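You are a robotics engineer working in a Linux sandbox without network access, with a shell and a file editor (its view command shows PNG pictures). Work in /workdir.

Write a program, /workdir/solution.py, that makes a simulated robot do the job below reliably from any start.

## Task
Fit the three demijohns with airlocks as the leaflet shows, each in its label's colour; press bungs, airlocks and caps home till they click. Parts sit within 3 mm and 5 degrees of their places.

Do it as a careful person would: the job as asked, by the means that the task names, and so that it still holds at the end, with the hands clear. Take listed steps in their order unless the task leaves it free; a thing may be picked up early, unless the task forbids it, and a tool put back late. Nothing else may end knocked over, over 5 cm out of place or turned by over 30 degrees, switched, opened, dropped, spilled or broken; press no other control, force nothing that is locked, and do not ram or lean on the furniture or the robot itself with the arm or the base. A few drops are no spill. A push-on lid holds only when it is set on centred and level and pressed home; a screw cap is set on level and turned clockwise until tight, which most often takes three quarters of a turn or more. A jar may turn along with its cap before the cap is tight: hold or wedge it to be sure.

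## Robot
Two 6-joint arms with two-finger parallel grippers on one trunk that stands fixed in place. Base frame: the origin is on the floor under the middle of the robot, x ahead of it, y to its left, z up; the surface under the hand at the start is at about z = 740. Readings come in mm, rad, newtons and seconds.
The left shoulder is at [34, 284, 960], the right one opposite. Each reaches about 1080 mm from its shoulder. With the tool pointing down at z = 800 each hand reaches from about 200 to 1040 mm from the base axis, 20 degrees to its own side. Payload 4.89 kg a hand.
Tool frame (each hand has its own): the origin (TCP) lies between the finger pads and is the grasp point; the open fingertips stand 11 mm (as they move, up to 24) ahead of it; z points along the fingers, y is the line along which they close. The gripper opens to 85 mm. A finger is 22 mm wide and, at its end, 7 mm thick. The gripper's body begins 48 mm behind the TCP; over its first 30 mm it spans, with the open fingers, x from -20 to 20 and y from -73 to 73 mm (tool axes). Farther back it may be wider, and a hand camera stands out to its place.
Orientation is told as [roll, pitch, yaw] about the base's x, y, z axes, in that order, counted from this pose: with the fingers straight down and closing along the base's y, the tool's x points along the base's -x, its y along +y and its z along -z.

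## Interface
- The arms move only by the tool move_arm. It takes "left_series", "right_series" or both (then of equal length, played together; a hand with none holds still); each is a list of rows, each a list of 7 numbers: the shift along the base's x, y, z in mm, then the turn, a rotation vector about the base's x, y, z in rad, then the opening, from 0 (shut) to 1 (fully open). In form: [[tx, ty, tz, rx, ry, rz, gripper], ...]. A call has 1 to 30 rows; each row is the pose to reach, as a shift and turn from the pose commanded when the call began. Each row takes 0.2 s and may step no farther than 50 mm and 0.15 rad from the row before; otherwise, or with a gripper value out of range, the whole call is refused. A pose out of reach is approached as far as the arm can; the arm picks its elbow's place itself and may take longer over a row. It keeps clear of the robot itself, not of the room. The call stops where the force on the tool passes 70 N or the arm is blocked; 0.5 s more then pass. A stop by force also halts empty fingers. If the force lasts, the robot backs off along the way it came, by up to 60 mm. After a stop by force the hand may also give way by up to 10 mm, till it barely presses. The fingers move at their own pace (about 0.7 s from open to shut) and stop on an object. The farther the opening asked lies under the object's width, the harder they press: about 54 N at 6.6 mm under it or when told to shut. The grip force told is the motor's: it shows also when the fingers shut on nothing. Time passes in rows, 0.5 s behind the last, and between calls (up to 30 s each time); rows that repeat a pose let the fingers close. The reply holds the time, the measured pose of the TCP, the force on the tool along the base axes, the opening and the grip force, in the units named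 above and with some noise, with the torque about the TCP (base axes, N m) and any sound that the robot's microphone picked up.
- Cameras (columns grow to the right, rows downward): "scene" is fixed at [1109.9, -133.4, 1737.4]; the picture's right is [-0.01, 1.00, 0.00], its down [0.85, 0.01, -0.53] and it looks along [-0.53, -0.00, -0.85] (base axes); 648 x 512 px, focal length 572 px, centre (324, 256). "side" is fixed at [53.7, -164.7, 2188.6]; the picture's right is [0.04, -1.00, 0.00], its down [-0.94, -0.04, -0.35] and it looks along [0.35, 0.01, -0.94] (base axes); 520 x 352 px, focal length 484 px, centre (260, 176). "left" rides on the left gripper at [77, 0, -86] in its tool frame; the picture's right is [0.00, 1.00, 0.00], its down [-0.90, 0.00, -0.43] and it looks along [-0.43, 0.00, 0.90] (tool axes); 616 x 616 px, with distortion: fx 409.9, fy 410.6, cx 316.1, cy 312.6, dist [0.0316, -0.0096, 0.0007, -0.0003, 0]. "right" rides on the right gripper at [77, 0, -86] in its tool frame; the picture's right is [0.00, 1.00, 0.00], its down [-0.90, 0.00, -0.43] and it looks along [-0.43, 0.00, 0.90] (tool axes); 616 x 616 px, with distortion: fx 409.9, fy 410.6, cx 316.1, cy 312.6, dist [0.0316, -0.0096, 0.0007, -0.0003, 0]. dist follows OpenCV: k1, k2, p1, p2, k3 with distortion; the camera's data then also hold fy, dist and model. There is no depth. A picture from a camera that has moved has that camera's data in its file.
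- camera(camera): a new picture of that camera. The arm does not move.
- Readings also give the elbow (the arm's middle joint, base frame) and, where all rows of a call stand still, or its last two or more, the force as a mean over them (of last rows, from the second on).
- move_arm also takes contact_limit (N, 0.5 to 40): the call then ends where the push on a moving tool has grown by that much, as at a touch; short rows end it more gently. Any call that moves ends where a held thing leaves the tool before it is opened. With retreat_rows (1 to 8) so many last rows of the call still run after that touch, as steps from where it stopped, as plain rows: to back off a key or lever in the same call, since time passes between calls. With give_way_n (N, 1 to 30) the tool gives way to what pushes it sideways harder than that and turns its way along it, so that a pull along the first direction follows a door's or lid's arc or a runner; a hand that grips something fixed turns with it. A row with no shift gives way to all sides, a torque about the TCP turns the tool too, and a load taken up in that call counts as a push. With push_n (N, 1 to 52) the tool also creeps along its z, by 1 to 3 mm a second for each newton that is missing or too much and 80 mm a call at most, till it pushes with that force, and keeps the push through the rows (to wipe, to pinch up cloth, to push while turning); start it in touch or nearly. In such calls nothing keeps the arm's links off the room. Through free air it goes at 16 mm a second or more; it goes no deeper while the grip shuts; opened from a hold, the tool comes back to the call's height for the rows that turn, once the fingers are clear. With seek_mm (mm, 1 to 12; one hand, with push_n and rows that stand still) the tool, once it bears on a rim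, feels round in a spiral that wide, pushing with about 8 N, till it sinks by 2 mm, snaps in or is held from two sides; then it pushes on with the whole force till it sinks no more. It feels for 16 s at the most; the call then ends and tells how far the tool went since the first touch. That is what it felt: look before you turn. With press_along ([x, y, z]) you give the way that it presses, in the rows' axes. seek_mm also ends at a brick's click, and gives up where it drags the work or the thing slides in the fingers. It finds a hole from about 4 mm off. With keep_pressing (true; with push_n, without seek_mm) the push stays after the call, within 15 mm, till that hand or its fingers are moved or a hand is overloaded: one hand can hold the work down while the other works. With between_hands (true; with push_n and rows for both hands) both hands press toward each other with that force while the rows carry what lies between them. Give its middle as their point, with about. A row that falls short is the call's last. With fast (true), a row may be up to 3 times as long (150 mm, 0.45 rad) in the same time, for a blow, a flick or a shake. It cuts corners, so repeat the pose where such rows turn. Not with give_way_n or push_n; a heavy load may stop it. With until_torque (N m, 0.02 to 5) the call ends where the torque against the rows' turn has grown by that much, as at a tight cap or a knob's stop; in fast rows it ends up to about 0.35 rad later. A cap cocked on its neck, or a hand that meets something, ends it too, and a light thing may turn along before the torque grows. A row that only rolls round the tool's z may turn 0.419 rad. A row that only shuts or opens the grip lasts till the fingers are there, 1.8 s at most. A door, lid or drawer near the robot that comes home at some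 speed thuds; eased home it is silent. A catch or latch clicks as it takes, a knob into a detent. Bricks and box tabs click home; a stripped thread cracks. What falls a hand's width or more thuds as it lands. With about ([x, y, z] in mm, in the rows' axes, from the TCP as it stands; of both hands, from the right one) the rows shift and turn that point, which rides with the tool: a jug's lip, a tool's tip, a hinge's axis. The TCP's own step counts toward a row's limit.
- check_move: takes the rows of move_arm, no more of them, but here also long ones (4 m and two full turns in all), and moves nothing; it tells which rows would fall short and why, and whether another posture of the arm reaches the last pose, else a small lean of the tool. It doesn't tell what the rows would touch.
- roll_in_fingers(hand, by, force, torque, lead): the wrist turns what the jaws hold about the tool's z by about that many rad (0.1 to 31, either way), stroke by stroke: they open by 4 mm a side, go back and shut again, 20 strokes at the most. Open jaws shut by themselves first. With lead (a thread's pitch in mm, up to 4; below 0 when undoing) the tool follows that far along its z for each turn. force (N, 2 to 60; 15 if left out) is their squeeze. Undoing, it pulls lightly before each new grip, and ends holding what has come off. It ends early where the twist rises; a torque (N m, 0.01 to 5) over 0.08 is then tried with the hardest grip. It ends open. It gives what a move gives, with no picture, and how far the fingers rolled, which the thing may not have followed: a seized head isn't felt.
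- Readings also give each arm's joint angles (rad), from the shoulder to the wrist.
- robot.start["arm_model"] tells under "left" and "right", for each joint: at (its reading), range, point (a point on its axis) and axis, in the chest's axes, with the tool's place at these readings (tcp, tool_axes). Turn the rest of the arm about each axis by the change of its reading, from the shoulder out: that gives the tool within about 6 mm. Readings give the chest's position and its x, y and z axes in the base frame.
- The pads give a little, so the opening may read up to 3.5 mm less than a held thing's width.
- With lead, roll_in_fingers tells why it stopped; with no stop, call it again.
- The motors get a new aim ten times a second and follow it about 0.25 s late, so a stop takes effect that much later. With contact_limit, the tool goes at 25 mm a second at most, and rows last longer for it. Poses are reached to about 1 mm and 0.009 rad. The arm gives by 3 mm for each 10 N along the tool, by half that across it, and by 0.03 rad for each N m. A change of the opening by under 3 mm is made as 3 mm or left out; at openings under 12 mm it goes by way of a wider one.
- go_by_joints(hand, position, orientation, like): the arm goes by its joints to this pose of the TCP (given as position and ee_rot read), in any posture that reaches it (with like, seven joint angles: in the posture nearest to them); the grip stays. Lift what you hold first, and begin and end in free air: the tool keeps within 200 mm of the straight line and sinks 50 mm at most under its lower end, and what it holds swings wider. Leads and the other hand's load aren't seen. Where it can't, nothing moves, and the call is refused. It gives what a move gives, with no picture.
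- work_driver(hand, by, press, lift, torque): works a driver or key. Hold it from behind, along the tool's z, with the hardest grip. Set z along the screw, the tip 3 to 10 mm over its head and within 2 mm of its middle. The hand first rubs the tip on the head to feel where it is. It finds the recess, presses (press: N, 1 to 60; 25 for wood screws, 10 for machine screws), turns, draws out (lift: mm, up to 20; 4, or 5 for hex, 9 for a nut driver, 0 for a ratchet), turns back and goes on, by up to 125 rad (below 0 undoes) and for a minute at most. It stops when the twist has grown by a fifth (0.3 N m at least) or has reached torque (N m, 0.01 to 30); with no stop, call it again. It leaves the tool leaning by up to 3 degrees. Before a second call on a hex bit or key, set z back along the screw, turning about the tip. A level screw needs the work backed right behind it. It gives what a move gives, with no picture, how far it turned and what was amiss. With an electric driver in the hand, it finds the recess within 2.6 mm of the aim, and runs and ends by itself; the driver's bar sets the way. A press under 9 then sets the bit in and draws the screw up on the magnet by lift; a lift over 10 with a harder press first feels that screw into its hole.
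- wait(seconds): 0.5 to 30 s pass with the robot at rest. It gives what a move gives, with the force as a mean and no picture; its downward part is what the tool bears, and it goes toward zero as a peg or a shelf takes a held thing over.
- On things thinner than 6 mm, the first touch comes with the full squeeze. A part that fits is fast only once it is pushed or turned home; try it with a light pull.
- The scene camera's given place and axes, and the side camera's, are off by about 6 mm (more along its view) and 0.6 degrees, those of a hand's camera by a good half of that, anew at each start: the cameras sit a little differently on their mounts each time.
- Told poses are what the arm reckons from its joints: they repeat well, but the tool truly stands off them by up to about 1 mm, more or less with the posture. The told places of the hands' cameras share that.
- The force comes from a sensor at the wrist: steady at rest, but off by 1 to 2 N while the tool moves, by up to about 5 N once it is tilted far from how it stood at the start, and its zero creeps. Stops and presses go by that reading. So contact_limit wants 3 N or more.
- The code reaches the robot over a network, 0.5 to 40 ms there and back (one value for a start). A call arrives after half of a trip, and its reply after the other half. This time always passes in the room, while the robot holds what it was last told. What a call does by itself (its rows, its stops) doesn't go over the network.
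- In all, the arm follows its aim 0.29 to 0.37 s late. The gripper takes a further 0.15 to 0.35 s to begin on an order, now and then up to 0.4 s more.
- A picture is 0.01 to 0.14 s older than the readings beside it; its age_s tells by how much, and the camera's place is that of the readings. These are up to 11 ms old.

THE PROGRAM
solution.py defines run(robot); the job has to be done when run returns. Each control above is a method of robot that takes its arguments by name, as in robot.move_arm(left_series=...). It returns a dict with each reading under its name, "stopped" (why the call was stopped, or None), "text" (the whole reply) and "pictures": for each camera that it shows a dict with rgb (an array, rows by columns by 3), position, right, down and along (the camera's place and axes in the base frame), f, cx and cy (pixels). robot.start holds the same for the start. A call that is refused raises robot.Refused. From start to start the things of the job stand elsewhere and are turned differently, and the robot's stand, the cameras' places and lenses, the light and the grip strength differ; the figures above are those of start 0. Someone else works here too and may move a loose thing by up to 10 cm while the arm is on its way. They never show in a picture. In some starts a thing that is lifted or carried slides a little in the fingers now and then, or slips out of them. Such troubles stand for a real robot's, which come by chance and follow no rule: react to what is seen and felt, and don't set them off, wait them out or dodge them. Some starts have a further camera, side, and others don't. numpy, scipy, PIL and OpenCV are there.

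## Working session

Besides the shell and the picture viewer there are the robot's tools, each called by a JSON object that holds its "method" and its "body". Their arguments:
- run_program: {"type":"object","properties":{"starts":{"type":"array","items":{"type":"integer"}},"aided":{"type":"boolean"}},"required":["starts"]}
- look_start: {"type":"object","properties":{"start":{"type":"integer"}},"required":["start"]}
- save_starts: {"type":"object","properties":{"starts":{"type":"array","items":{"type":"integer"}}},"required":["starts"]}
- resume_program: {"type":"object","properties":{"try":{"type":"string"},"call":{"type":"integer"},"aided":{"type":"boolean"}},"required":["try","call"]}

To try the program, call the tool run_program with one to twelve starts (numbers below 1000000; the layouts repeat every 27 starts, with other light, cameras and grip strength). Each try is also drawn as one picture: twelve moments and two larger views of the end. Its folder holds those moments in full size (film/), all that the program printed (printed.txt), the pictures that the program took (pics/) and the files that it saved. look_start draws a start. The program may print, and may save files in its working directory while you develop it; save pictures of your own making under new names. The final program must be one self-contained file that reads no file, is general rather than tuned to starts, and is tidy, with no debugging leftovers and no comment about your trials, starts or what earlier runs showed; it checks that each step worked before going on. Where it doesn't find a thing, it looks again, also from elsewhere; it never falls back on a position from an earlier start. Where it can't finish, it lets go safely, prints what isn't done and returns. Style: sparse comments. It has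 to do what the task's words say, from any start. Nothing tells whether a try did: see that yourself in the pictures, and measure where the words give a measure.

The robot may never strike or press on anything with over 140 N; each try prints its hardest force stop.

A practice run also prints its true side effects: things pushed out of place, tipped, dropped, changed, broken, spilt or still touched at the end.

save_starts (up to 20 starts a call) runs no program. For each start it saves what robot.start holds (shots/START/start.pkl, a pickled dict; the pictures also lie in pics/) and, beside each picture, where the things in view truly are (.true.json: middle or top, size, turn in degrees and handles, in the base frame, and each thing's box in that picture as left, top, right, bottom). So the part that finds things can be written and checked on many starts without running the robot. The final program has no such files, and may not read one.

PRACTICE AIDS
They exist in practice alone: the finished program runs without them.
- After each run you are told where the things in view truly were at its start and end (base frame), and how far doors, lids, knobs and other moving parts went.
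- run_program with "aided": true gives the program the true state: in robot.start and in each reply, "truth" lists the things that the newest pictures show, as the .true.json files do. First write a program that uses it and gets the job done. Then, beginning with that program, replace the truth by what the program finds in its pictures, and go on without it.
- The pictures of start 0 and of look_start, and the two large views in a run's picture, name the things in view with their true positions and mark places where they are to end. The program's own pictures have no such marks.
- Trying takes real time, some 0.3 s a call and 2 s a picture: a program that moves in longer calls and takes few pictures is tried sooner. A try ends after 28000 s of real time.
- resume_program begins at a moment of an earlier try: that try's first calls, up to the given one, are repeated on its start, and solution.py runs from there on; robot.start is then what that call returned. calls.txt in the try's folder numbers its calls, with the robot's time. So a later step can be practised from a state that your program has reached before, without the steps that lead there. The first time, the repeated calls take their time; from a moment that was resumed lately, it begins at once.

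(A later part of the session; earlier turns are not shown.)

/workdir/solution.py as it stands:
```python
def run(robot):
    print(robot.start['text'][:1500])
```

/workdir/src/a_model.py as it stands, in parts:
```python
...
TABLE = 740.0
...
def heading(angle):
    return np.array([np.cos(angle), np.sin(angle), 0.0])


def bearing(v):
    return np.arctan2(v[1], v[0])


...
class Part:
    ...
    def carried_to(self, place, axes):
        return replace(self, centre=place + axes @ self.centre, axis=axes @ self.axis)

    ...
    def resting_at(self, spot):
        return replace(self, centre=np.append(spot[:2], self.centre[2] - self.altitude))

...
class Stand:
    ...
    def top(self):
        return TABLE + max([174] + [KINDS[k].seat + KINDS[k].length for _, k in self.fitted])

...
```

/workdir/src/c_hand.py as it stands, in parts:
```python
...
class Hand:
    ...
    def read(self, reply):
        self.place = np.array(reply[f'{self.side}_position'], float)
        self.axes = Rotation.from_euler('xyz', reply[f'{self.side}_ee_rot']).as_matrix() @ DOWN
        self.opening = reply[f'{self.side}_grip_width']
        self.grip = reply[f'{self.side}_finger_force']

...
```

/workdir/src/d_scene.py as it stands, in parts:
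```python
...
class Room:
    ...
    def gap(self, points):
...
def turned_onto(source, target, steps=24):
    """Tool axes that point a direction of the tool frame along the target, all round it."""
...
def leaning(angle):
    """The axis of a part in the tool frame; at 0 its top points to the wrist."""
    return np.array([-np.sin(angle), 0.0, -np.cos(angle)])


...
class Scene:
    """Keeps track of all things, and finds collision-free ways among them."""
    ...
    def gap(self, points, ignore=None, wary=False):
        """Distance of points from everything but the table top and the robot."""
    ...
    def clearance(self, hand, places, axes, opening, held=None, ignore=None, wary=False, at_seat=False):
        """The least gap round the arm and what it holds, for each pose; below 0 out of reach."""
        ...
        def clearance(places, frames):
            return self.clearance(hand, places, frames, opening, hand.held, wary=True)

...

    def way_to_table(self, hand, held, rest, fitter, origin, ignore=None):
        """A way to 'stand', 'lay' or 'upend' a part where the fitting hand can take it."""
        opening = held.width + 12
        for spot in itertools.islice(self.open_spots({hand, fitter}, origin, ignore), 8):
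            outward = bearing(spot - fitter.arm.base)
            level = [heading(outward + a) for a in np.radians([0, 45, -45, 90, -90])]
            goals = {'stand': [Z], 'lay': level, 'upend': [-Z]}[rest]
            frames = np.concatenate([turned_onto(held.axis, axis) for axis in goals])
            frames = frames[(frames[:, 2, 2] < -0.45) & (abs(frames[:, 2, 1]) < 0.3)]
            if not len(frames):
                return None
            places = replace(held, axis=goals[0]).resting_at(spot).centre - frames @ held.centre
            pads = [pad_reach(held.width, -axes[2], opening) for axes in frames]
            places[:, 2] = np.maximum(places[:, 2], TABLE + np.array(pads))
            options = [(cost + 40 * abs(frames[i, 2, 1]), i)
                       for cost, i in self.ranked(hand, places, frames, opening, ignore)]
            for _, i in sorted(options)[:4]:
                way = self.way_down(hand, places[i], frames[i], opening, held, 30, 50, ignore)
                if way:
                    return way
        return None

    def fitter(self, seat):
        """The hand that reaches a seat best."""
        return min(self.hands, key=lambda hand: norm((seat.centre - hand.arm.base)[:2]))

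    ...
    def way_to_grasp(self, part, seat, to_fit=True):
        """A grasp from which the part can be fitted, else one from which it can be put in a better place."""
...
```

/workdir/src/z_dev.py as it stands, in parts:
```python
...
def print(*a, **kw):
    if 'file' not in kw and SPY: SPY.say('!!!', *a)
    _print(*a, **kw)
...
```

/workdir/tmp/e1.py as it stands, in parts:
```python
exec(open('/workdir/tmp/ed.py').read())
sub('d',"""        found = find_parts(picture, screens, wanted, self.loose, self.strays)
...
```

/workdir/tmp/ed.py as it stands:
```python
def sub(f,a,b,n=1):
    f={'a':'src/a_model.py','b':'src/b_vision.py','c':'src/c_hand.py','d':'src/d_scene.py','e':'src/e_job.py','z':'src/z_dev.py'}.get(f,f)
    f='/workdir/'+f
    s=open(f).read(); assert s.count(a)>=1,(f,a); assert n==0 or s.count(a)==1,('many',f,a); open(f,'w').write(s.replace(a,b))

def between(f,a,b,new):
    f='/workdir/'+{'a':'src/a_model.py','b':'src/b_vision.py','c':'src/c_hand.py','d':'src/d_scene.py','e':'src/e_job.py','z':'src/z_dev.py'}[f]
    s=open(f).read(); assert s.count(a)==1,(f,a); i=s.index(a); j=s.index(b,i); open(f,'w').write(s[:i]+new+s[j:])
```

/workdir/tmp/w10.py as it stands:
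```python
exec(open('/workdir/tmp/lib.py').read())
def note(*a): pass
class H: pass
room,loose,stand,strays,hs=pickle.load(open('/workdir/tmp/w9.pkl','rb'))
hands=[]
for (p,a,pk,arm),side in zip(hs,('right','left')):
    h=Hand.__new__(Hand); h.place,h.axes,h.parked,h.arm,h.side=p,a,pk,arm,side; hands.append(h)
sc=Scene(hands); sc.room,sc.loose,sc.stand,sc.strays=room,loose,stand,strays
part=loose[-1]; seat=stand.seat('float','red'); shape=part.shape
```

```bash
cd /workdir && python - <<'E'
exec(open('/workdir/tmp/ed.py').read())
sub('d',"""    def way_to_table(self""","""    def headings(self, part, spot, fitter, ignore):
        \"\"\"Directions in which to lay a part; one that is to be stood up needs room for the hand beyond its top.\"\"\"
        def roomy(axis):
            frames = np.concatenate([turned_onto(leaning(lean), axis, 2) for lean in (-0.95, 0.95)])
            return self.clearance(fitter, np.tile(spot + Z * 45, (4, 1)), frames, 40, ignore=ignore).max() > 10

        outward = bearing(spot - fitter.arm.base)
        level = [heading(outward + a) for a in np.radians([0, 45, -45, 90, -90, 135, -135, 180])]
        return level[:5] if part.kind == 'airlock' else list(filter(roomy, level)) or level

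    def way_to_table(self""")
sub('d',"""            outward = bearing(spot - fitter.arm.base)
            level = [heading(outward + a) for a in np.radians([0, 45, -45, 90, -90])]
            goals = {'stand': [Z], 'lay': level, 'upend': [-Z]}[rest]
""","""            goals = self.headings(held, spot, fitter, ignore) if rest == 'lay' else [Z if rest == 'stand' else -Z]
""")
E
cat > tmp/w12.py <<'E'
exec(open('/workdir/tmp/w10.py').read())
base=loose[:-1]; rng=np.random.default_rng(int(sys.argv[1]))
def chain(part):
    seat=stand.seat(part.kind,'red'); out=[]
    for k in range(6):
        sc.loose=base+[part]
        w=sc.way_to_grasp(part,seat)
        if not w: return out+['blocked']
        out.append(w.then)
        if w.then=='fit': return out
        sc.loose=base; w.hand.place,w.hand.axes=w.places[0],w.axes
        v=sc.way_to_table(w.hand,w.held,w.then,sc.fitter(seat),w.places[0])
        if not v: return out+['nowhere']
        p=w.held.carried_to(v.places[-1],v.axes); part=p.resting_at(p.centre); w.hand.place,w.hand.axes=v.places[0],v.axes
    return out
if len(sys.argv)>2:
    def old(self,part,spot,fitter,ignore): return [heading(bearing(spot-fitter.arm.base)+a) for a in np.radians([0,45,-45,90,-90])]
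    Scene.headings=old
print(chain(part))
res=Counter(); t=time.time()
while time.time()-t<500 and sum(res.values())<45:
    kind=rng.choice(['float','cap','bung']); spot=np.array([rng.uniform(450,950),rng.uniform(-680,-100),TABLE])
    ax=-Z if rng.random()<.4 else heading(rng.uniform(0,7))
    sc.loose=base
    if sc.gap(spot[None]+Z*10)[0]<45: continue
    for h,(p,a,_,_) in zip(hands,hs): h.place,h.axes=p,a
    c=chain(Part(kind,'white' if kind=='float' else 'red',Z,ax).resting_at(spot)); res[' '.join(c)]+=1
    if c[-1]!='fit': print(kind,spot,ax,c,flush=True)
print(res)
E
(OMP_NUM_THREADS=1 timeout 570 python tmp/w12.py 1 > tmp/o1.txt 2>&1 &  OMP_NUM_THREADS=1 timeout 570 python tmp/w12.py 1 old > tmp/o2.txt 2>&1; wait); cat tmp/o1.txt; echo OLD; cat tmp/o2.txt
```

```text
['lay', 'stand', 'fit']
bung [ 469.8  -373.42  740.  ] [0.91 0.42 0.  ] ['stand', 'stand', 'stand', 'stand', 'stand', 'stand']
bung [ 691.11 -161.06  740.  ] [-0.55 -0.83  0.  ] ['stand', 'stand', 'stand', 'stand', 'stand', 'stand']
bung [ 865.64 -643.62  740.  ] [0.41 0.91 0.  ] ['stand', 'stand', 'stand', 'stand', 'stand', 'stand']
bung [ 488.54 -396.7   740.  ] [-0. -0. -1.] ['lay', 'stand', 'stand', 'stand', 'stand', 'stand']
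bung [ 588.16 -602.2   740.  ] [-0. -0. -1.] ['lay', 'stand', 'stand', 'stand', 'stand', 'stand']
bung [ 537.42 -568.76  740.  ] [-1.   -0.02  0.  ] ['lay', 'stand', 'stand', 'stand', 'stand', 'stand']
bung [ 919.38 -666.88  740.  ] [-0. -0. -1.] ['lay', 'stand', 'stand', 'stand', 'stand', 'stand']
bung [ 664.73 -282.58  740.  ] [-0. -0. -1.] ['lay', 'stand', 'stand', 'stand', 'stand', 'stand']
bung [ 643.37 -483.27  740.  ] [-0.98  0.21  0.  ] ['stand', 'stand', 'stand', 'stand', 'stand', 'stand']
bung [ 482.78 -120.61  740.  ] [0.94 0.34 0.  ] ['stand', 'stand', 'stand', 'stand', 'stand', 'stand']
Counter({'lay stand fit': 19, 'stand fit': 15, 'stand stand stand stand stand stand': 5, 'lay stand stand stand stand stand': 5, 'upend lay stand fit': 1})
OLD
['lay', 'lay', 'lay', 'lay', 'lay', 'lay']
float [ 588.45 -586.82  740.  ] [-0.89 -0.45  0.  ] ['lay', 'lay', 'lay', 'lay', 'lay', 'lay']
bung [ 469.8  -373.42  740.  ] [0.91 0.42 0.  ] ['stand', 'stand', 'stand', 'stand', 'stand', 'stand']
bung [ 691.11 -161.06  740.  ] [-0.55 -0.83  0.  ] ['stand', 'stand', 'stand', 'stand', 'stand', 'stand']
bung [ 865.64 -643.62  740.  ] [0.41 0.91 0.  ] ['stand', 'stand', 'stand', 'stand', 'stand', 'stand']
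cap [ 648.13 -676.62  740.  ] [-0. -0. -1.] ['lay', 'lay', 'lay', 'lay', 'lay', 'lay']
float [ 638.12 -435.87  740.  ] [-1.   -0.05  0.  ] ['lay', 'lay', 'lay', 'lay', 'lay', 'lay']
bung [ 488.54 -396.7   740.  ] [-0. -0. -1.] ['lay', 'stand', 'stand', 'stand', 'stand', 'stand']
cap [ 575.63 -636.38  740.  ] [-0.8 -0.6  0. ] ['lay', 'lay', 'lay', 'lay', 'lay', 'lay']
bung [ 588.16 -602.2   740.  ] [-0. -0. -1.] ['lay', 'stand', 'stand', 'stand', 'stand', 'stand']
bung [ 537.42 -568.76  740.  ] [-1.   -0.02  0.  ] ['lay', 'lay', 'lay', 'lay', 'lay', 'lay']
bung [ 919.38 -666.88  740.  ] [-0. -0. -1.] ['lay', 'stand', 'stand', 'stand', 'stand', 'stand']
bung [ 664.73 -282.58  740.  ] [-0. -0. -1.] ['lay', 'stand', 'stand', 'stand', 'stand', 'stand']
float [ 459.92 -632.52  740.  ] [-0. -0. -1.] ['lay', 'lay', 'lay', 'lay', 'lay', 'lay']
bung [ 643.37 -483.27  740.  ] [-0.98  0.21  0.  ] ['stand', 'stand', 'stand', 'stand', 'stand', 'stand']
float [ 682.97 -626.59  740.  ] [-0.39 -0.92  0.  ] ['lay', 'lay', 'lay', 'lay', 'lay', 'lay']
bung [ 482.78 -120.61  740.  ] [0.94 0.34 0.  ] ['stand', 'stand', 'stand', 'stand', 'stand', 'stand']
Counter({'stand fit': 15, 'lay stand fit': 13, 'lay lay lay lay lay lay': 7, 'stand stand stand stand stand stand': 5, 'lay stand stand stand stand stand': 4, 'upend lay stand fit': 1})
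```

```bash
cd /workdir && cat tmp/build.sh && wc -l src/*.py && cat tmp/w12.py
```

```text
cd /workdir
if [ "$1" = final ]; then cat src/[a-y]_*.py | grep -v '^ *note(' > solution.py; else cat src/*.py > solution.py; fi
python -m py_compile solution.py && (python -m pyflakes solution.py 2>/dev/null; true)
   462 src/a_model.py
   471 src/b_vision.py
   103 src/c_hand.py
   507 src/d_scene.py
   631 src/e_job.py
   120 src/z_dev.py
  2294 total
exec(open('/workdir/tmp/w10.py').read())
base=loose[:-1]; rng=np.random.default_rng(int(sys.argv[1]))
def chain(part):
    seat=stand.seat(part.kind,'red'); out=[]
    for k in range(6):
        sc.loose=base+[part]
        w=sc.way_to_grasp(part,seat)
        if not w: return out+['blocked']
        out.append(w.then)
        if w.then=='fit': return out
        sc.loose=base; w.hand.place,w.hand.axes=w.places[0],w.axes
        v=sc.way_to_table(w.hand,w.held,w.then,sc.fitter(seat),w.places[0])
        if not v: return out+['nowhere']
        p=w.held.carried_to(v.places[-1],v.axes); part=p.resting_at(p.centre); w.hand.place,w.hand.axes=v.places[0],v.axes
    return out
if len(sys.argv)>2:
    def old(self,part,spot,fitter,ignore): return [heading(bearing(spot-fitter.arm.base)+a) for a in np.radians([0,45,-45,90,-90])]
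    Scene.headings=old
print(chain(part))
res=Counter(); t=time.time()
while time.time()-t<500 and sum(res.values())<45:
    kind=rng.choice(['float','cap','bung']); spot=np.array([rng.uniform(450,950),rng.uniform(-680,-100),TABLE])
    ax=-Z if rng.random()<.4 else heading(rng.uniform(0,7))
    sc.loose=base
    if sc.gap(spot[None]+Z*10)[0]<45: continue
    for h,(p,a,_,_) in zip(hands,hs): h.place,h.axes=p,a
    c=chain(Part(kind,'white' if kind=='float' else 'red',Z,ax).resting_at(spot)); res[' '.join(c)]+=1
    if c[-1]!='fit': print(kind,spot,ax,c,flush=True)
print(res)
```

```bash
cd /workdir && cat src/a_model.py && cat src/c_hand.py
```

```text
"""Fits three demijohns with collar, bung, airlock, bell float and dust cap.

Lengths are in mm, angles in rad and places in the base frame, unless said otherwise.
"""
import itertools
import re
from collections import Counter
from contextlib import suppress
from copy import copy
from dataclasses import dataclass, replace
from functools import cached_property, lru_cache
from typing import NamedTuple

import cv2
import numpy as np
from scipy import ndimage
from scipy.optimize import least_squares
from scipy.sparse.csgraph import dijkstra
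from scipy.spatial.transform import Rotation

X, Y, Z = np.eye(3)
DOWN = np.diag([-1.0, 1.0, -1.0])
TABLE = 740.0
WIDEST, PRESSING = 85.0, 24.0    # openings of the gripper
STEEP = -0.62                    # the tool's z points down at least this much when it takes a part
SURE = 0.8                       # the score from which a sighting counts as certain
COLOURS = ('red', 'yellow', 'blue')


class Setback(Exception):
    """A step did not work out and has to be tried afresh."""


class Astray(Setback):
    """The stand seems not to be where it was."""


class Blocked(Setback):
    """There is no free grasp of a part."""


class Awkward(Setback):
    """The part lies in the fingers so that it can't be fitted."""


MISHAPS = (Setback, ValueError, IndexError, cv2.error)    # the last three come of degenerate views


# ---------------------------------------------------------------- geometry

def norm(v):
    return np.linalg.norm(v, axis=-1)


def unit(v):
    return v / np.maximum(norm(v), 1e-9)[..., None]


def turn(vector):
    return Rotation.from_rotvec(vector).as_matrix()


def heading(angle):
    return np.array([np.cos(angle), np.sin(angle), 0.0])


def bearing(v):
    return np.arctan2(v[1], v[0])


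def crosswise(axis):
    a = unit(np.cross(axis, X if abs(axis[0]) < 0.7 else Y))
    return a, np.cross(axis, a)


def angle_between(a, b):
    return np.arccos(np.clip(a @ b, -1, 1))


def turn_between(a, b):
    """Rotation vectors that take the axes a to the axes b."""
    return Rotation.from_matrix(b @ np.swapaxes(a, -1, -2)).as_rotvec()


def table_grid(xs, ys):
    return np.stack([*np.meshgrid(xs, ys, indexing='ij'), np.full((len(xs), len(ys)), TABLE)], -1)


def slab(start, ray, low, high):
    ray = np.where(abs(ray) < 1e-9, 1e-9, ray)
    a, b = (low - start) / ray, (high - start) / ray
    return np.minimum(a, b), np.maximum(a, b)


def circle(centre, axis, radius, step=2.0):
    """Points and tangents."""
    angle = np.linspace(0, 2 * np.pi, max(12, int(2 * np.pi * radius / step)), endpoint=False)
    a, b = crosswise(axis)
    radial = np.outer(np.cos(angle), a) + np.outer(np.sin(angle), b)
    return centre + radius * radial, np.cross(axis, radial)


def line(a, b, step=2.0):
    """Points and tangents."""
    count = max(1, int(norm(b - a) / step))
    return (a + np.outer((np.arange(count) + 0.5) / count, b - a), np.tile(unit(b - a), (count, 1)))


def joined(curves):
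    return tuple(np.concatenate(column) for column in zip(*curves))


class Tube(NamedTuple):
    foot: np.ndarray
    axis: np.ndarray
    length: float
    outer: float
    inner: float = 0.0

    def ends(self, radius):
        ring = circle(self.foot, self.axis, radius, radius / 4)[0]
        return ring, ring + self.length * self.axis

    def corners(self):
        return np.concatenate(self.ends(self.outer))

    def distance(self, points):
        d = points - self.foot
        along = d @ self.axis
        radial = norm(d - along[..., None] * self.axis) - self.outer
        axial = np.maximum(-along, along - self.length)
        return (np.hypot(np.maximum(radial, 0), np.maximum(axial, 0))
                + np.minimum(np.maximum(radial, axial), 0))

    def hides(self, points, eye, skin=0.3):
        start, ray = points - self.foot, eye - points
        height, rise = start @ self.axis, ray @ self.axis
        a, b = start - np.outer(height, self.axis), ray - np.outer(rise, self.axis)
        first, last = np.clip(slab(height, rise, skin, self.length - skin), 0, 1)
        nearest = np.clip(-(a * b).sum(-1) / ((b * b).sum(-1) + 1e-9), first, last)
        least, *ends = (norm(a + t[:, None] * b) for t in (nearest, first, last))
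        return (first < last) & (least < self.outer - skin) & (np.maximum(*ends) > self.inner + skin)

    def flanks(self, eye):
        """The two straight lines of the outline."""
        flat = eye - self.foot - self.axis * ((eye - self.foot) @ self.axis)
        if norm(flat) < 1.2 * self.outer:
            return []
        cos, u = self.outer / norm(flat), unit(flat)
        feet = [self.foot + self.outer * (cos * u + s * np.sqrt(1 - cos ** 2) * np.cross(self.axis, u))
                for s in (-1, 1)]
        return [line(foot, foot + self.length * self.axis) for foot in feet]


class Box(NamedTuple):
    centre: np.ndarray
    axes: np.ndarray
    half: np.ndarray

    def lattice(self, step):
        grids = [np.linspace(-h, h, int(np.ceil(2 * h / step)) + 1) for h in self.half]
        return self.centre + np.array(list(itertools.product(*grids))) @ self.axes.T

    def corners(self):
        return self.lattice(1e4)

    def distance(self, points):
        d = abs((points - self.centre) @ self.axes) - self.half
        return norm(np.maximum(d, 0)) + np.minimum(d.max(-1), 0)

    def hides(self, points, eye, skin=0.3):
        first, last = slab((points - self.centre) @ self.axes, (eye - points) @ self.axes,
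                           skin - self.half, self.half - skin)
        return np.maximum(first.max(-1), 0) < np.minimum(last.min(-1), 1)


def hidden(points, eye, solids):
    result = np.zeros(len(points), bool)
    for solid in solids:
        result |= solid.hides(points, eye)
    return result


# ---------------------------------------------------------------- the things of the job

class Kind(NamedTuple):
    tubes: tuple    # (outer radius, inner radius, from, to), counted from the foot
    rims: tuple     # (radius, height) of the edges that show
    radius: float
    length: float
    seat: float     # height of the foot over the table once fitted
    mouth: float    # height of the foot over the table where it begins to engage
    entered: float  # how far above its seat it has surely found its way in
    proud: float    # how far above its seat it may be let go
    depth: float    # how far below its top the fingers may reach while it is fitted
    squeeze: float  # how far under its width the fingers are told to close
    pushes: tuple   # N, one after the other while it is held; none for a part that does not click

    @property
    def travel(self):
        return self.mouth - self.seat

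    @property
    def rim(self):
        """The height of the face that the fingertips press on."""
        return max(high for outer, _, _, high in self.tubes if outer > self.radius / 2)

    @property
    def poised(self):
        """How far above its seat it leaves the mouth in view."""
        return max(self.travel + 6, 26)


KINDS = {
    'collar': Kind(((27, 21.5, 0, 12),), ((27, 0), (27, 12), (21.5, 0), (21.5, 12)),
                   27, 12, 152, 174, 4, 4, 10.5, 5, ()),
    'bung': Kind(((14, 6, 0, 14), (19, 6, 14, 28)), ((19, 13.5), (19, 28), (6.7, 28), (12.5, 0), (5.5, 0)),
                 19, 28, 160, 174, 11.5, 9, 13, 8, (20,)),
    'airlock': Kind(((5.2, 0, 0, 20), (19, 0, 20, 32), (19, 16, 32, 64), (5, 0, 32, 68)),
                    ((19, 20), (19, 32), (19, 64), (16, 64)), 19, 68, 168, 188, 14, 4, 36, 8, (26, 38, 50)),
    'float': Kind(((11.2, 0, 0, 29.7), (10, 0, 29.7, 31)), ((11.2, 0), (11.2, 29.7), (10, 31)),
                  11, 31, 208, 236, 9, 9, 8, 4, ()),
    'cap': Kind(((23, 0, 0, 19), (21, 0, 19, 21)), ((23, 0), (23, 19), (21, 21)),
                23, 21, 225, 232, 3.5, 3.5, 17, 9, (22, 34, 45)),
}
STEPS = tuple(KINDS)


@dataclass(frozen=True, eq=False)
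class Part:
    kind: str
    colour: str
    centre: np.ndarray
    axis: np.ndarray    # from its foot to its top
    score: float = 1.0
    propped: bool = False    # whether it leans or lies on something other than the table

    def __str__(self):
        return f'{self.colour} {self.kind}'

    @property
    def shape(self):
        return KINDS[self.kind]

    @property
    def lying(self):
        return bool(abs(self.axis[2]) < 0.7)

    @property
    def upset(self):
        """Airlocks are laid out on their sides, the other parts upright."""
        return not self.lying if self.kind == 'airlock' else bool(self.axis[2] < 0.7)

    @property
    def endwise(self):
        """In the tool frame: whether the fingers close on its two ends."""
        return bool(abs(self.axis[1]) > 0.9)

    @property
    def width(self):
        """In the tool frame: its size between the fingers."""
        return self.shape.length if self.endwise else 2 * self.shape.radius

    def at(self, height):
        return self.centre + (height - self.shape.length / 2) * self.axis

    def moved(self, shift, spin, pivot):
        R = turn(spin)
        return replace(self, centre=pivot + R @ (self.centre - pivot) + shift, axis=R @ self.axis)

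    def seen_from(self, place, axes):
        return replace(self, centre=(self.centre - place) @ axes, axis=self.axis @ axes)

    def carried_to(self, place, axes):
        return replace(self, centre=place + axes @ self.centre, axis=axes @ self.axis)

    def solids(self):
        return [Tube(self.at(low), self.axis, high - low, outer, inner)
                for outer, inner, low, high in self.shape.tubes]

    @property
    def altitude(self):
        """The height of its lowest point over the table."""
        return min(min(tube.foot[2], tube.foot[2] + tube.length * self.axis[2]) - tube.outer * norm(self.axis[:2])
                   for tube in self.solids()) - TABLE

    def resting_at(self, spot):
        return replace(self, centre=np.append(spot[:2], self.centre[2] - self.altitude))

    def overlaps(self, other):
        points = np.vstack([other.centre] + [tube.corners() for tube in other.solids()])
        return norm(other.centre - self.centre) < 20 or min(tube.distance(points).min() for tube in self.solids()) < -5

    def edges(self, eye):
        rims = [circle(self.at(height), self.axis, radius, min(2.0, radius / 8))
                for radius, height in self.shape.rims]
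        return joined(rims + [f for tube in self.solids()[:3] for f in tube.flanks(eye)])


@dataclass(frozen=True, eq=False)
class Stand:
    centre: np.ndarray
    yaw: float          # the row of demijohns runs along the y of this heading
    colours: tuple
    fitted: frozenset = frozenset()    # (colour, kind)
    focus: str = ''     # the one demijohn whose edges count

    SPACING = 120.0
    BOARD = np.array([60.0, 185.0, 5.0])
    BELLY = ((55, 10, 100), (53, 100, 110), (49, 110, 120), (44, 120, 129), (36, 129, 142))
    NECK = ((28, 0, 142, 152), (19, 15, 152, 174))

    @property
    def axes(self):
        return turn(Z * self.yaw)

    @property
    def top(self):
        return TABLE + max([174] + [KINDS[k].seat + KINDS[k].length for _, k in self.fitted])

    def jar(self, colour):
        return self.centre + self.axes[:, 1] * self.SPACING * (self.colours.index(colour) - 1)

    def seat(self, kind, colour):
        shape = KINDS[kind]
        return Part(kind, 'white' if kind == 'float' else colour,
                    self.jar(colour) + Z * (shape.seat + shape.length / 2), Z)

    def hull(self, margin=0.0):
        height = (self.top - TABLE) / 2
        return Box(self.centre + Z * height, self.axes, np.append(self.BOARD[:2] + margin, height))

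    def with_parts(self, parts):
        return replace(self, fitted=self.fitted | set(parts))

    def without(self, kind, colour):
        return replace(self, fitted=self.fitted - {(colour, kind)})

    def moved(self, shift, spin, pivot):
        return replace(self, centre=pivot + turn(spin) @ (self.centre - pivot) + shift,
                       yaw=self.yaw + spin[2])

    def neck(self, colour):
        return [Tube(self.jar(colour) + Z * low, Z, high - low, outer, inner)
                for outer, inner, low, high in self.NECK]

    def solids(self):
        solids = [Box(self.centre + Z * self.BOARD[2], self.axes, self.BOARD)]
        solids += [Box(self.centre + self.axes @ [0, y, 40], self.axes, np.array([35.0, 5, 30]))
                   for y in self.SPACING * (np.arange(4) - 1.5)]
        for colour in self.colours:
            solids += [Tube(self.jar(colour) + Z * low, Z, high - low, radius)
                       for radius, low, high in self.BELLY] + self.neck(colour)
        return solids + [s for colour, kind in self.fitted for s in self.seat(kind, colour).solids()]

    def edges(self, eye):
        corners = [self.centre + self.axes @ (self.BOARD * [x, y, 2])
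                   for x, y in ((-1, -1), (1, -1), (1, 1), (-1, 1))]
        curves = [] if self.focus else [line(corners[i - 1], corners[i], 5.0) for i in range(4)]
        for colour in [self.focus] if self.focus else self.colours:
            rims = [(19, 174), (15, 174)] * ((colour, 'bung') not in self.fitted)
            rims += [(28, 152)] * ((colour, 'collar') not in self.fitted)
            curves += [circle(self.jar(colour) + Z * height, Z, radius) for radius, height in rims]
            curves += [f for tube in self.neck(colour) for f in tube.flanks(eye)]
            curves += [self.seat(kind, colour).edges(eye) for kind in ('bung', 'airlock', 'cap')
                       if (colour, kind) in self.fitted]
        return joined(curves)


# ---------------------------------------------------------------- the robot's shape

def fingertip(opening):
    """How far the fingertips stand ahead of the TCP."""
    return np.sqrt(57.5 ** 2 - (opening / 2 - 5.7) ** 2) - 33.0


def gripper_boxes(opening):
    """In the tool frame: the two pads, the other links, and the camera with its fittings."""
    h, tip = opening / 2, fingertip(opening)
    knee, crank = (h + 25, tip - 50), (58 + 0.07 * opening, -63 - 0.29 * opening)
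    bars = [((h + 3.5, tip), (h + 3.5, tip - 38), 3.5, 11), ((h + 9.5, tip - 6), (h + 9.5, tip - 44), 3.5, 10),
            ((h + 2, tip - 43), (h + 30, tip - 51), 7, 15), (knee, crank, 7, 12),
            ((h + 7, tip - 44), (13, -78), 7, 20), ((0, -60), (30, -60), 12, 20)]
    boxes = []
    for (a, b, thick, wide), side in itertools.product(bars, (1, -1)):
        a, b = np.array([0, side * a[0], a[1]]), np.array([0, side * b[0], b[1]])
        along = unit(b - a)
        boxes.append(Box((a + b) / 2, np.stack([X, np.cross(along, X), along], 1),
                         np.array([wide, thick, norm(b - a) / 2])))
    return boxes + [Box(np.array([-44.0, 0, -104]), np.eye(3), np.array([13.0, 18, 22])),
                    Box(np.array([81.0, 0, -98]), turn(-Y * 0.44), np.array([14.0, 18, 13]))]


@lru_cache(maxsize=64)
def gripper_points(opening, step):
    """Points in the fingertips, and in the rest of the gripper."""
    clouds = [box.lattice(step) for box in gripper_boxes(opening)]
    return np.concatenate(clouds[:4]), np.concatenate(clouds[4:])


class Kinematics:
    """Closed-form model of one arm, elbow up.

    A posture is (heading, shoulder, elbow, wrist rise, wrist side tilt, tool roll).
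    """

    def __init__(self, model, chest):
        point, axis = np.array(model['point']), np.array(model['axis'])
        lateral = axis[1]
        self.base = point[0] + chest
        self.upper = norm(np.cross(point[3] - point[1], lateral))
        self.fore = norm(np.cross(point[4] - point[3], lateral))
        self.offset = (point[5] - point[0]) @ lateral
        self.upper_offset = (point[1] - point[0]) @ lateral
        self.wrist = abs((point[6] - point[5]) @ axis[5])
        self.tool = abs((np.array(model['tcp']) - point[5]) @ axis[6])
        self.limit = np.array(model['range'])[:, 1]

    def inverse(self, place, axes):
        """Postures for poses, and whether each is comfortably within reach."""
        z = axes[..., 2]
        d = place - self.tool * z - self.base
        flat = np.maximum(np.hypot(d[..., 0], d[..., 1]), abs(self.offset))
        head = np.arctan2(d[..., 1], d[..., 0]) - np.arcsin(self.offset / flat)
        u = np.stack([np.cos(head), np.sin(head), 0 * head], -1)
        n = np.cross(Z, u)
        a = unit(np.cross(z, n))
        rise = np.arctan2(a[..., 2], (a * u).sum(-1))
        side = np.arcsin(np.clip((z * n).sum(-1), -1, 1))
        roll = np.arctan2((axes[..., 1] * a).sum(-1), -(axes[..., 0] * a).sum(-1))
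        e = d - self.wrist * a
        out, up = (e * u).sum(-1), e[..., 2]
        bend = (out ** 2 + up ** 2 - self.upper ** 2 - self.fore ** 2) / (2 * self.upper * self.fore)
        elbow = np.arccos(np.clip(bend, -1, 1))
        shoulder = np.arctan2(out, up) - np.arctan2(self.fore * np.sin(elbow),
                                                    self.upper + self.fore * np.cos(elbow))
        ok = ((abs(head) < 1.6) & (shoulder > -0.7) & (shoulder < self.limit[1] - 0.1)
              & (elbow > 0.28) & (elbow < self.limit[3] - 0.25) & (flat > abs(self.offset) + 90)
              & (shoulder + elbow + rise < self.limit[4] - 0.2) & (rise > -1.0) & (rise < 1.85)
              & (abs(side) < 1.0) & (abs(roll) < self.limit[6] - 0.06))
        return np.stack([head, shoulder, elbow, rise, side, roll], -1), ok

    def forward(self, posture):
        """Tool place, tool axes, and the centres and radii of balls that fill the arm."""
        head, shoulder, elbow, rise, side, roll = (v[..., None] for v in np.moveaxis(posture, -1, 0))
        u = np.cos(head) * X + np.sin(head) * Y
        n = np.cross(Z, u)
        knee = self.base + self.upper * (np.sin(shoulder) * u + np.cos(shoulder) * Z)
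        fore = np.sin(shoulder + elbow) * u + np.cos(shoulder + elbow) * Z
        wrist1 = knee + self.fore * fore
        a = np.cos(rise) * u + np.sin(rise) * Z
        wrist2 = wrist1 + self.offset * n
        wrist3 = wrist2 + self.wrist * a
        z = np.cos(side) * np.cross(n, a) + np.sin(side) * n
        x = np.sin(roll) * np.cross(a, z) - np.cos(roll) * a
        upper, housing = self.upper_offset * n, 0.3 * self.offset * n
        links = [(self.base + upper, knee + upper, 58, 10), (knee + upper, knee, 60, 4), (knee, wrist1, 43, 12),
                 (wrist1 + 30 * fore - housing, wrist1 + 30 * fore + housing, 55, 2), (wrist1 - housing, wrist2, 44, 5),
                 (wrist2 - 12 * a, wrist3 + 8 * a, 44, 5), (wrist3 - 20 * z, wrist3 + 132 * z, 41, 8)]
        balls = np.concatenate([np.linspace(p, q, count, axis=-2) for p, q, _, count in links], -2)
        radii = np.concatenate([[radius] * count for _, _, radius, count in links])
        return wrist3 + self.tool * z, np.stack([x, np.cross(z, x), z], -1), balls, radii


# ---------------------------------------------------------------- one arm with its gripper and camera

class Hand:
    def __init__(self, robot, side):
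        start = robot.start
        self.robot, self.side = robot, side
        self.arm = Kinematics(start['arm_model'][side], np.array(start['chest position']))
        self.read(start)
        data = start['pictures'][side]
        eye, axes = told_pose(data)
        self.mount = ((eye - self.place) @ self.axes, self.axes.T @ axes)
        self.balance = white_balance(data['rgb'])
        self.correction = np.zeros(6)
        self.first_picture = Picture(data, self, self.opening)
        self.parked = self.posture    # where the arm stands while the other one works
        self.asked = min(self.opening, WIDEST)
        self.held = None    # a part, in the tool frame
        self.clicked = False

    def read(self, reply):
        self.place = np.array(reply[f'{self.side}_position'], float)
        self.axes = Rotation.from_euler('xyz', reply[f'{self.side}_ee_rot']).as_matrix() @ DOWN
        self.opening = reply[f'{self.side}_grip_width']
        self.grip = reply[f'{self.side}_finger_force']

    @property
    def posture(self):
        return self.arm.inverse(self.place, self.axes)[0]

    @property
    def load(self):
        return self.held.carried_to(self.place, self.axes)

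    def grips(self):
        return self.grip > 4

    def picture(self):
        return Picture(self.robot.camera(camera=self.side)['pictures'][self.side], self, self.opening)

    def play(self, poses, **options):
        """Goes through (place, axes) poses; tells whether a touch ended the move."""
        while poses:
            rows = [np.concatenate([place - self.place, turn_between(self.axes, axes), [self.asked / WIDEST]])
                    for place, axes in poses[:30]]
            rows = list(itertools.takewhile(lambda row: norm(row[3:6]) < 2.2, rows))
            try:
                reply = self.robot.move_arm(**{f'{self.side}_series': np.array(rows).tolist()}, **options)
            except self.robot.Refused as refusal:
                raise Setback(f'a move was refused: {refusal}') from None
            self.read(reply)
            for sound in re.findall(r'(?:heard:|,) (snap|click|pop)', reply['text']):
                self.clicked = sound != 'pop'
            if self.held and not self.grips():
                raise Setback(f'the {self.held} is not in the fingers')
            stopped = reply['stopped'] or ''
            if 'as was asked' in stopped:
                return True
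            if 'left the tool' in stopped and not self.held:    # the fingertips have come off what they pressed
                poses = poses[np.argmin([norm(place - self.place) for place, _ in poses]):]
                continue
            if stopped:
                raise Setback(stopped.split(';')[0])
            if 'push_n' not in options and norm(self.place - poses[len(rows) - 1][0]) > 8:
                raise Setback(f'the {self.side} hand fell short')
            poses = poses[len(rows):]
        return False

    def straight(self, places, axes=None, step=30.0):
        """Poses along straight lines through the places; the tool turns on the first."""
        axes = self.axes if axes is None else axes
        poses, spin = [], turn_between(axes, self.axes)
        for start, end in zip([self.place, *places], places):
            count = int(max(norm(end - start) / step, norm(spin) / 0.1)) + 1
            poses += [(end + left * (start - end), turn(left * spin) @ axes) for left in np.arange(count)[::-1] / count]
            spin = 0 * spin
        return poses

    def glide(self, places, axes=None, step=30.0):
        poses = self.straight(places, axes, step)
        self.play(poses + poses[-1:])

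    def creep(self, places, axes=None, step=30.0, limit=7.0):
        """Moves slowly and stops at a touch; tells whether there was one."""
        return self.play(self.straight(places, axes, step), contact_limit=limit)

    def settle(self, place, axes):
        for _ in range(2):
            if norm((place - self.place)[:2]) < 0.6 and norm(turn_between(self.axes, axes)) < 0.02:
                break
            self.glide([place], axes, step=4.0)

    def open_to(self, width):
        self.asked = float(np.clip(width, 0, WIDEST))
        self.play([(self.place, self.axes)])

    def push_down(self, forces, **options):
        """Pushes with one force after the other till there is a click, and eases off."""
        with suppress(Setback):    # however a push ends, the click and the height tell how it went
            for force in itertools.takewhile(lambda _: not self.clicked, forces):
                self.play([(self.place, self.axes)] * 5, push_n=force, press_along=[0, 0, -1], **options)
            self.play([(self.place, self.axes)] * 5, push_n=4, press_along=[0, 0, -1])
```

```bash
cd /workdir && cat src/e_job.py | head -330
```

```text
# ---------------------------------------------------------------- the job

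class Job:
    TRIES = 12

    def __init__(self, robot):
        self.hands = [Hand(robot, side) for side in ('right', 'left')]
        self.scene = Scene(self.hands)
        self.busy = self.hands[0]  # the hand at work; the other one is parked
        self.album = []           # pictures for the calibration; None once that is done
        self.last_place = {}      # where each part was last seen or held
        self.confirmed = False    # whether a search has just found the stand where it was thought to be
        self.latest = None        # the picture of the last look
        self.last_way = None
        self.tried = []           # places at which the part now wanted has been gone for
        self.done = set()

    # ------------------------------------------------------------ getting about

    def park(self, hand):
        outward = np.sign(hand.arm.base[1])
        for angle in outward * np.array([0.45, 0.3, 0.15, 0, -0.15, -0.3, -0.45]):
            place, axes = hand.arm.base + 380 * heading(angle) + Z * 200, turn(Z * angle) @ DOWN
            if self.scene.clearance(hand, place[None], axes, WIDEST, wary=True)[0] > 2 * Scene.WIDE:
                if norm(place - hand.place) > 10:
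                    hand.play(self.scene.route(hand, place, axes, hand.asked))
                break
        hand.parked = hand.posture

    def travel(self, hand, place, axes, opening):
        if hand is not self.busy:
            self.park(self.scene.other(hand))
            self.busy = hand
        poses = self.scene.route(hand, place, axes, hand.asked if hand.held else opening)
        if not hand.held:
            hand.asked = min(opening, WIDEST)
            poses = [(hand.place, hand.axes)] * 4 * int(hand.opening > opening + 8) + poses
        hand.play(poses)

    def back_off(self, hand):
        """From among things up into free air."""
        scene, lengths = self.scene, np.arange(0.0, 450, 10)
        inward = unit((hand.arm.base - hand.place) * [1, 1, 0])
        best = (-np.inf, None)
        directions = [Z, -hand.axes[:, 2], unit(Z - hand.axes[:, 2]), unit(Z + 0.3 * inward), unit(Z + inward)]
        for direction in directions + (scene.side_exits(hand, hand.place) if scene.stand else []):
            places = hand.place + np.outer(lengths, direction)
            safe = scene.clearance(hand, places, hand.axes, hand.opening, hand.held, wary=True) > Scene.WIDE
            if safe[0]:
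                return
            if safe.any():
                end = np.argmax(safe) + 1
                merit = np.minimum(scene.clearance(hand, places[1:end], hand.axes, hand.opening), 10)
                merit = merit.min() + 0.3 * merit.mean() + 2 * direction[2]
                best = max(best, (merit, places[end - 1]), key=lambda option: option[0])
        hand.creep([hand.place + Z * 80 if best[1] is None else best[1]], limit=25)

    def arrive(self, plan):
        """Goes to the hover of the way that plan gives and looks, till the way stands, or after three looks."""
        looked, looks = None, 0
        for _ in range(6):
            way = self.last_way = plan()
            hand = way.hand
            if (hand is looked and norm(way.places[0] - hand.place) < 25
                    and norm(turn_between(hand.axes, way.axes)) < 0.15):
                if not hand.held:
                    hand.asked = way.opening
                hand.glide(way.places[:1], way.axes, step=10)
                return way
            self.travel(hand, way.places[0], way.axes, way.opening)
            if looks == 3:
                return way
            looked = hand if self.look(hand) else None
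            looks += bool(looked)
        raise Setback('the stand keeps moving')

    def withdraw(self, way):
        hand = way.hand
        hand.play(hand.straight([np.append(hand.place[:2], way.places[1][2])], step=12))
        hand.glide([way.places[0]], way.axes, step=25)

    # ------------------------------------------------------------ looking

    def digest(self, picture):
        """Takes in what a picture shows; tells whether the stand is where it was."""
        scene, hand = self.scene, picture.hand
        if hand.held and not hand.held.endwise:
            self.check_hold(picture)
        load = hand.held and hand.held.carried_to(picture.tool_place, picture.tool_axes)
        if scene.stand:
            fit = track_stand(picture, scene.stand, scene.stand.centre, load.solids() if load else [],
                              5.0 if self.album is None else 14.0)
            note('stand', picture, fit)
            if fit.count > 80 and fit.support < 0.5:
                if not self.confirmed or fit.support < 0.3:
                    return False
            elif fit.count > 250:
                scene.stand = fit.thing
        scene.take_in(picture, load)
        return True

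    def look(self, hand):
        """Tells whether the hand has stayed in place; it leaves it to find a stand that has moved."""
        picture = self.latest = hand.picture()
        if self.album is not None:
            self.album.append(picture.afresh())
        stayed = self.digest(picture)
        if not stayed:
            self.locate_stand(hand)
        return stayed

    def views(self, hands, spots, screens):
        """High poses within reach, each with the spots that it shows."""
        grid = table_grid(np.arange(400, 901, 100), np.arange(-650, 451, 100)).reshape(-1, 3) + Z * 350
        places, frames = (np.array(column) for column in zip(*itertools.product(grid, turned_onto(-Z, Z, 8))))
        views = []
        for hand in hands:
            sample_picture = hand.first_picture
            usable = np.pad(sample_picture.clear_of([])[20:-20, 20:-20], 20)
            usable = morph(usable, cv2.MORPH_ERODE, 12).astype(np.float32)
            within = hand.arm.inverse(places, frames)[1]
            for place, axes in zip(places[within], frames[within]):
                eye = place + axes @ hand.mount[0]
                alike = sample_picture.tool_place + (spots - place) @ axes @ sample_picture.tool_axes.T
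                shown = (sample(usable, sample_picture.project(alike)[None])[0] > 0.5) & (norm(spots - eye) < 620)
                views.append((hand, place, axes, shown & ~hidden(spots, eye, screens)))
        return views

    def go_to_view(self, views, weights):
        """Moves to the view that shows the most weight, and takes it off the list; gives it, or None."""
        def merit(view):
            hand, place, axes, shown = view
            effort = norm(place - hand.place) / 4000 + norm(turn_between(hand.axes, axes)) / 20
            return weights[shown].sum() * (1 - effort - 0.25 * (hand is not self.busy))
        views.sort(key=merit)
        while views and weights[views[-1][3]].sum() >= 1:
            hand, place, axes, _ = view = views.pop()
            if self.scene.clearance(hand, place[None], axes, WIDEST, hand.held, wary=True)[0] > Scene.WIDE:
                self.travel(hand, place, axes, WIDEST)
                return view
        return None

    def stand_in(self, pictures):
        rough, old = find_stand(pictures), self.scene.stand
        if rough is None or old and rough.colours != old.colours:
            return None
        rough = rough.with_parts(old.fitted if old else ())
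        fits = [track_stand(picture, rough, rough.centre, reach=14) for picture in pictures]
        fit = max(fits, key=lambda f: f.support * f.count)
        note('found', pictures[0], fit)
        return fit.thing if fit.support > 0.4 and fit.count > 200 else None

    def locate_stand(self, hand=None):
        old = self.scene.stand
        middle, span = (old.centre, 260) if old else (np.array([700.0, 0, TABLE]), 500)
        spots = middle + Z * 30 + table_grid([-130, -55, 20], np.linspace(-span, span, 13)).reshape(-1, 3) * [1, 1, 0]
        views = [view for view in self.views([hand] if hand else self.hands, spots, []) if view[1][0] < middle[0] - 60]
        weights = np.ones(len(spots))
        for _ in range(6):
            view = self.go_to_view(views, weights)
            if view is None:
                break
            picture = view[0].picture()
            stand = self.stand_in([picture])
            if stand:
                self.confirmed = bool(old) and norm(stand.centre - old.centre) < 4
                self.scene.stand = stand
                self.digest(picture)
                return
            weights[view[3]] *= 0.6
        raise Setback('the stand is not to be seen')

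    def search(self, found, near=None):
        """Looks over the table, view by view, till found() or till nothing is left to see."""
        scene = self.scene
        spots = scene.room.cells[::6, ::6].reshape(-1, 3) + Z * 12
        spots = spots[scene.stand.hull().distance(spots) > 12]
        views = self.views([self.busy] if self.busy.held else self.hands, spots, [scene.stand.hull(6)])
        unseen = np.ones(len(spots))
        focus = 1 if near is None else 0.2 + 3 * np.exp(-(norm((spots - near)[:, :2]) / 130) ** 2)
        for _ in range(24):
            bare = morph(scene.room.bare, cv2.MORPH_DILATE, 12)
            index = np.rint((spots[:, :2] - scene.room.cells[0, 0, :2]) / Room.STEP).astype(int)
            weights = unseen * focus * bare[index[:, 0], index[:, 1]]
            if found(max(weights[view[3]].sum() for view in views)):
                return True
            view = self.go_to_view(views, weights)
            if view is None:
                return False
            if self.look(view[0]):
                unseen[view[3]] *= 0.04
        return found(0)

    def calibrate_camera(self, hand):
        """Views one part from all round, which shows how the camera truly sits on its mount."""
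        scene = self.scene
        marks = sorted((part for part in scene.loose if not part.lying and part.score > 0.85),
                       key=lambda part: abs(norm((part.centre - hand.arm.base)[:2]) - 560)
                       - min(scene.stand.hull().distance(part.centre), part.centre[1] - scene.room.right - 100, 220))
        for mark, angle in itertools.product(marks[:1], (-2.1, -0.7, 0.7, 2.1)):
            axes = turn(Z * (bearing(mark.centre - hand.arm.base) + angle)) @ DOWN
            places = mark.centre + np.outer(np.arange(110, 330, 20), Z)
            free = scene.clearance(hand, places, axes, WIDEST, wary=True) > Scene.WIDE
            if free.any():
                self.travel(hand, places[np.argmax(free)], axes, WIDEST)
                self.look(hand)
        sightings = [(picture, part) for picture in self.album if picture.hand is hand
                     for part in picture.parts if part.score > 0.85 and not part.lying]
        hand.correction = calibrate(sightings)
        note('calibrated', hand, len(sightings))

    def survey(self):
        scene = self.scene
        pictures = [hand.first_picture for hand in self.hands]
        scene.stand = self.stand_in(pictures)
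        for picture in pictures:
            scene.take_in(picture)
        self.album += [picture.afresh() for picture in pictures]
        for hand in self.hands:
            self.park(hand)
        if not scene.stand:
            self.locate_stand()
        self.search(lambda gain: gain < 12 or gain < 40 and not self.missing())
        for hand in sorted(self.hands, key=lambda hand: hand is not self.busy):
            self.calibrate_camera(hand)
        scene.room = Room()
        for picture in self.album:
            self.digest(picture.afresh())
        self.album = None

    def candidates(self, seat):
        return sorted((part for part in self.scene.loose if str(part) == str(seat)), key=lambda part: -part.score)

    def missing(self, least=SURE):
        stand = self.scene.stand
        seats = [str(stand.seat(kind, colour)) for kind in STEPS for colour in COLOURS
                 if (colour, kind) not in stand.fitted]
        return Counter(seats) - Counter(str(part) for part in self.scene.loose if part.score >= least)

    def seek(self, name):
        """Searches for a part till it is seen for certain, or at least doubtfully after some views."""
        self.scene.strays.add(name)
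        views = itertools.count()
        self.search(lambda gain: name not in self.missing(SURE if next(views) < 6 else 0), self.last_place.get(name))

    # ------------------------------------------------------------ taking and laying down

    def check_hold(self, picture):
        """Measures how the part lies in the fingers."""
        hand = picture.hand
        place, axes = picture.tool_place, picture.tool_axes
        pivot = place + axes[:, 2] * (fingertip(hand.opening) - 8)
        load, closing = hand.held.carried_to(place, axes), axes[:, 1]
        across = np.cross(closing, load.axis) * (4 if load.kind == 'airlock' else 0.3)
        shifts = [twist(load.axis * 5), twist(across), twist(closing * 0.6)]
        slid = fit_edges(picture, load, pivot, shifts)
        turned = fit_edges(picture, load, pivot, shifts + [twist(spin=closing * 0.1)])
        fit = turned if turned.support > slid.support + 0.05 else slid
        note('hold', picture, fit)
        if fit.support > 0.35:
            hand.held = fit.thing.seen_from(place, axes)

    def between_fingers(self, hand, part):
        """Looks at a part from close by and takes it off the list; gives it as it is seen."""
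        scene, picture = self.scene, hand.picture()
        others = scene.stand.solids()
        fit = refine_resting(picture, part, others)
        if fit.support < 0.6 and not part.propped:
            loose_fit = refine_resting(picture, replace(part, propped=True), others)
            fit = loose_fit if loose_fit.support > max(0.6, fit.support + 0.15) else fit
        share = colour_share(picture, fit.thing, others)
        note('at grasp', picture, fit, share)
        scene.loose.remove(part)
        if fit.support < 0.45 or share is not None and share < 0.25:
            scene.strays.add(str(part))
            scene.take_in(picture)
            raise Setback(f'the {part} is not between the fingers')
        seen = right_way_round(picture, fit.thing, others)
        if angle_between(seen.axis, part.axis) > 0.35:
            scene.strays.add(str(part))
            scene.loose.append(replace(seen, score=max(seen.score, SURE)))
            raise Setback(f'the {part} is turned otherwise than it seemed')
        return seen

    def take(self, part, seat, to_fit=True):
        """Picks a part up; gives the way by which it did."""
        scene = self.scene

        def plan():
            nonlocal part
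            near = [p for p in self.candidates(seat) if norm(p.centre - part.centre) < 130]
            if not near:
                raise Setback(f'the {seat} is not where it was')
            part = min(near, key=lambda p: norm(p.centre - part.centre))
            self.last_place[str(part)] = part.centre
            way = scene.way_to_grasp(part, seat, to_fit)
            if not way:
                raise Blocked(part)
            return way

        way = self.arrive(plan)
        hand = way.hand
        note('grasp', way, part)
        if hand.creep(way.places[1:]):
            raise Setback(f'something is in the way of the {part}')
        seen = self.between_fingers(hand, part)
        shift = (seen.centre - way.axes @ way.held.centre - hand.place) * [1, 1, seen.propped]
        if norm(shift) > 1.5:
            hand.creep([hand.place + shift], step=3)
        held = seen.seen_from(hand.place, hand.axes)
        axis = way.held.axis if way.held.endwise else unit(held.axis * [1, 0, 1])
        hand.held = replace(held, centre=held.centre * [1, 0, 1], axis=axis, propped=False)
        hand.open_to(way.held.width - part.shape.squeeze)
        if hand.opening > way.held.width + 4:
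            hand.held = None
            hand.open_to(way.opening)
            scene.strays.add(str(part))
            raise Setback(f'what the fingers meet is too wide for the {part}')
        scene.strays.discard(str(part))
        self.withdraw(way)
        return way

    def lay_down(self, hand, seat, rest=None):
        usual = 'lay' if seat.kind == 'airlock' else 'stand'

        def plan():
            for goal in dict.fromkeys([rest or usual, 'lay', 'upend']):
                way = self.scene.way_to_table(hand, hand.held, goal, self.scene.fitter(seat), hand.place)
```

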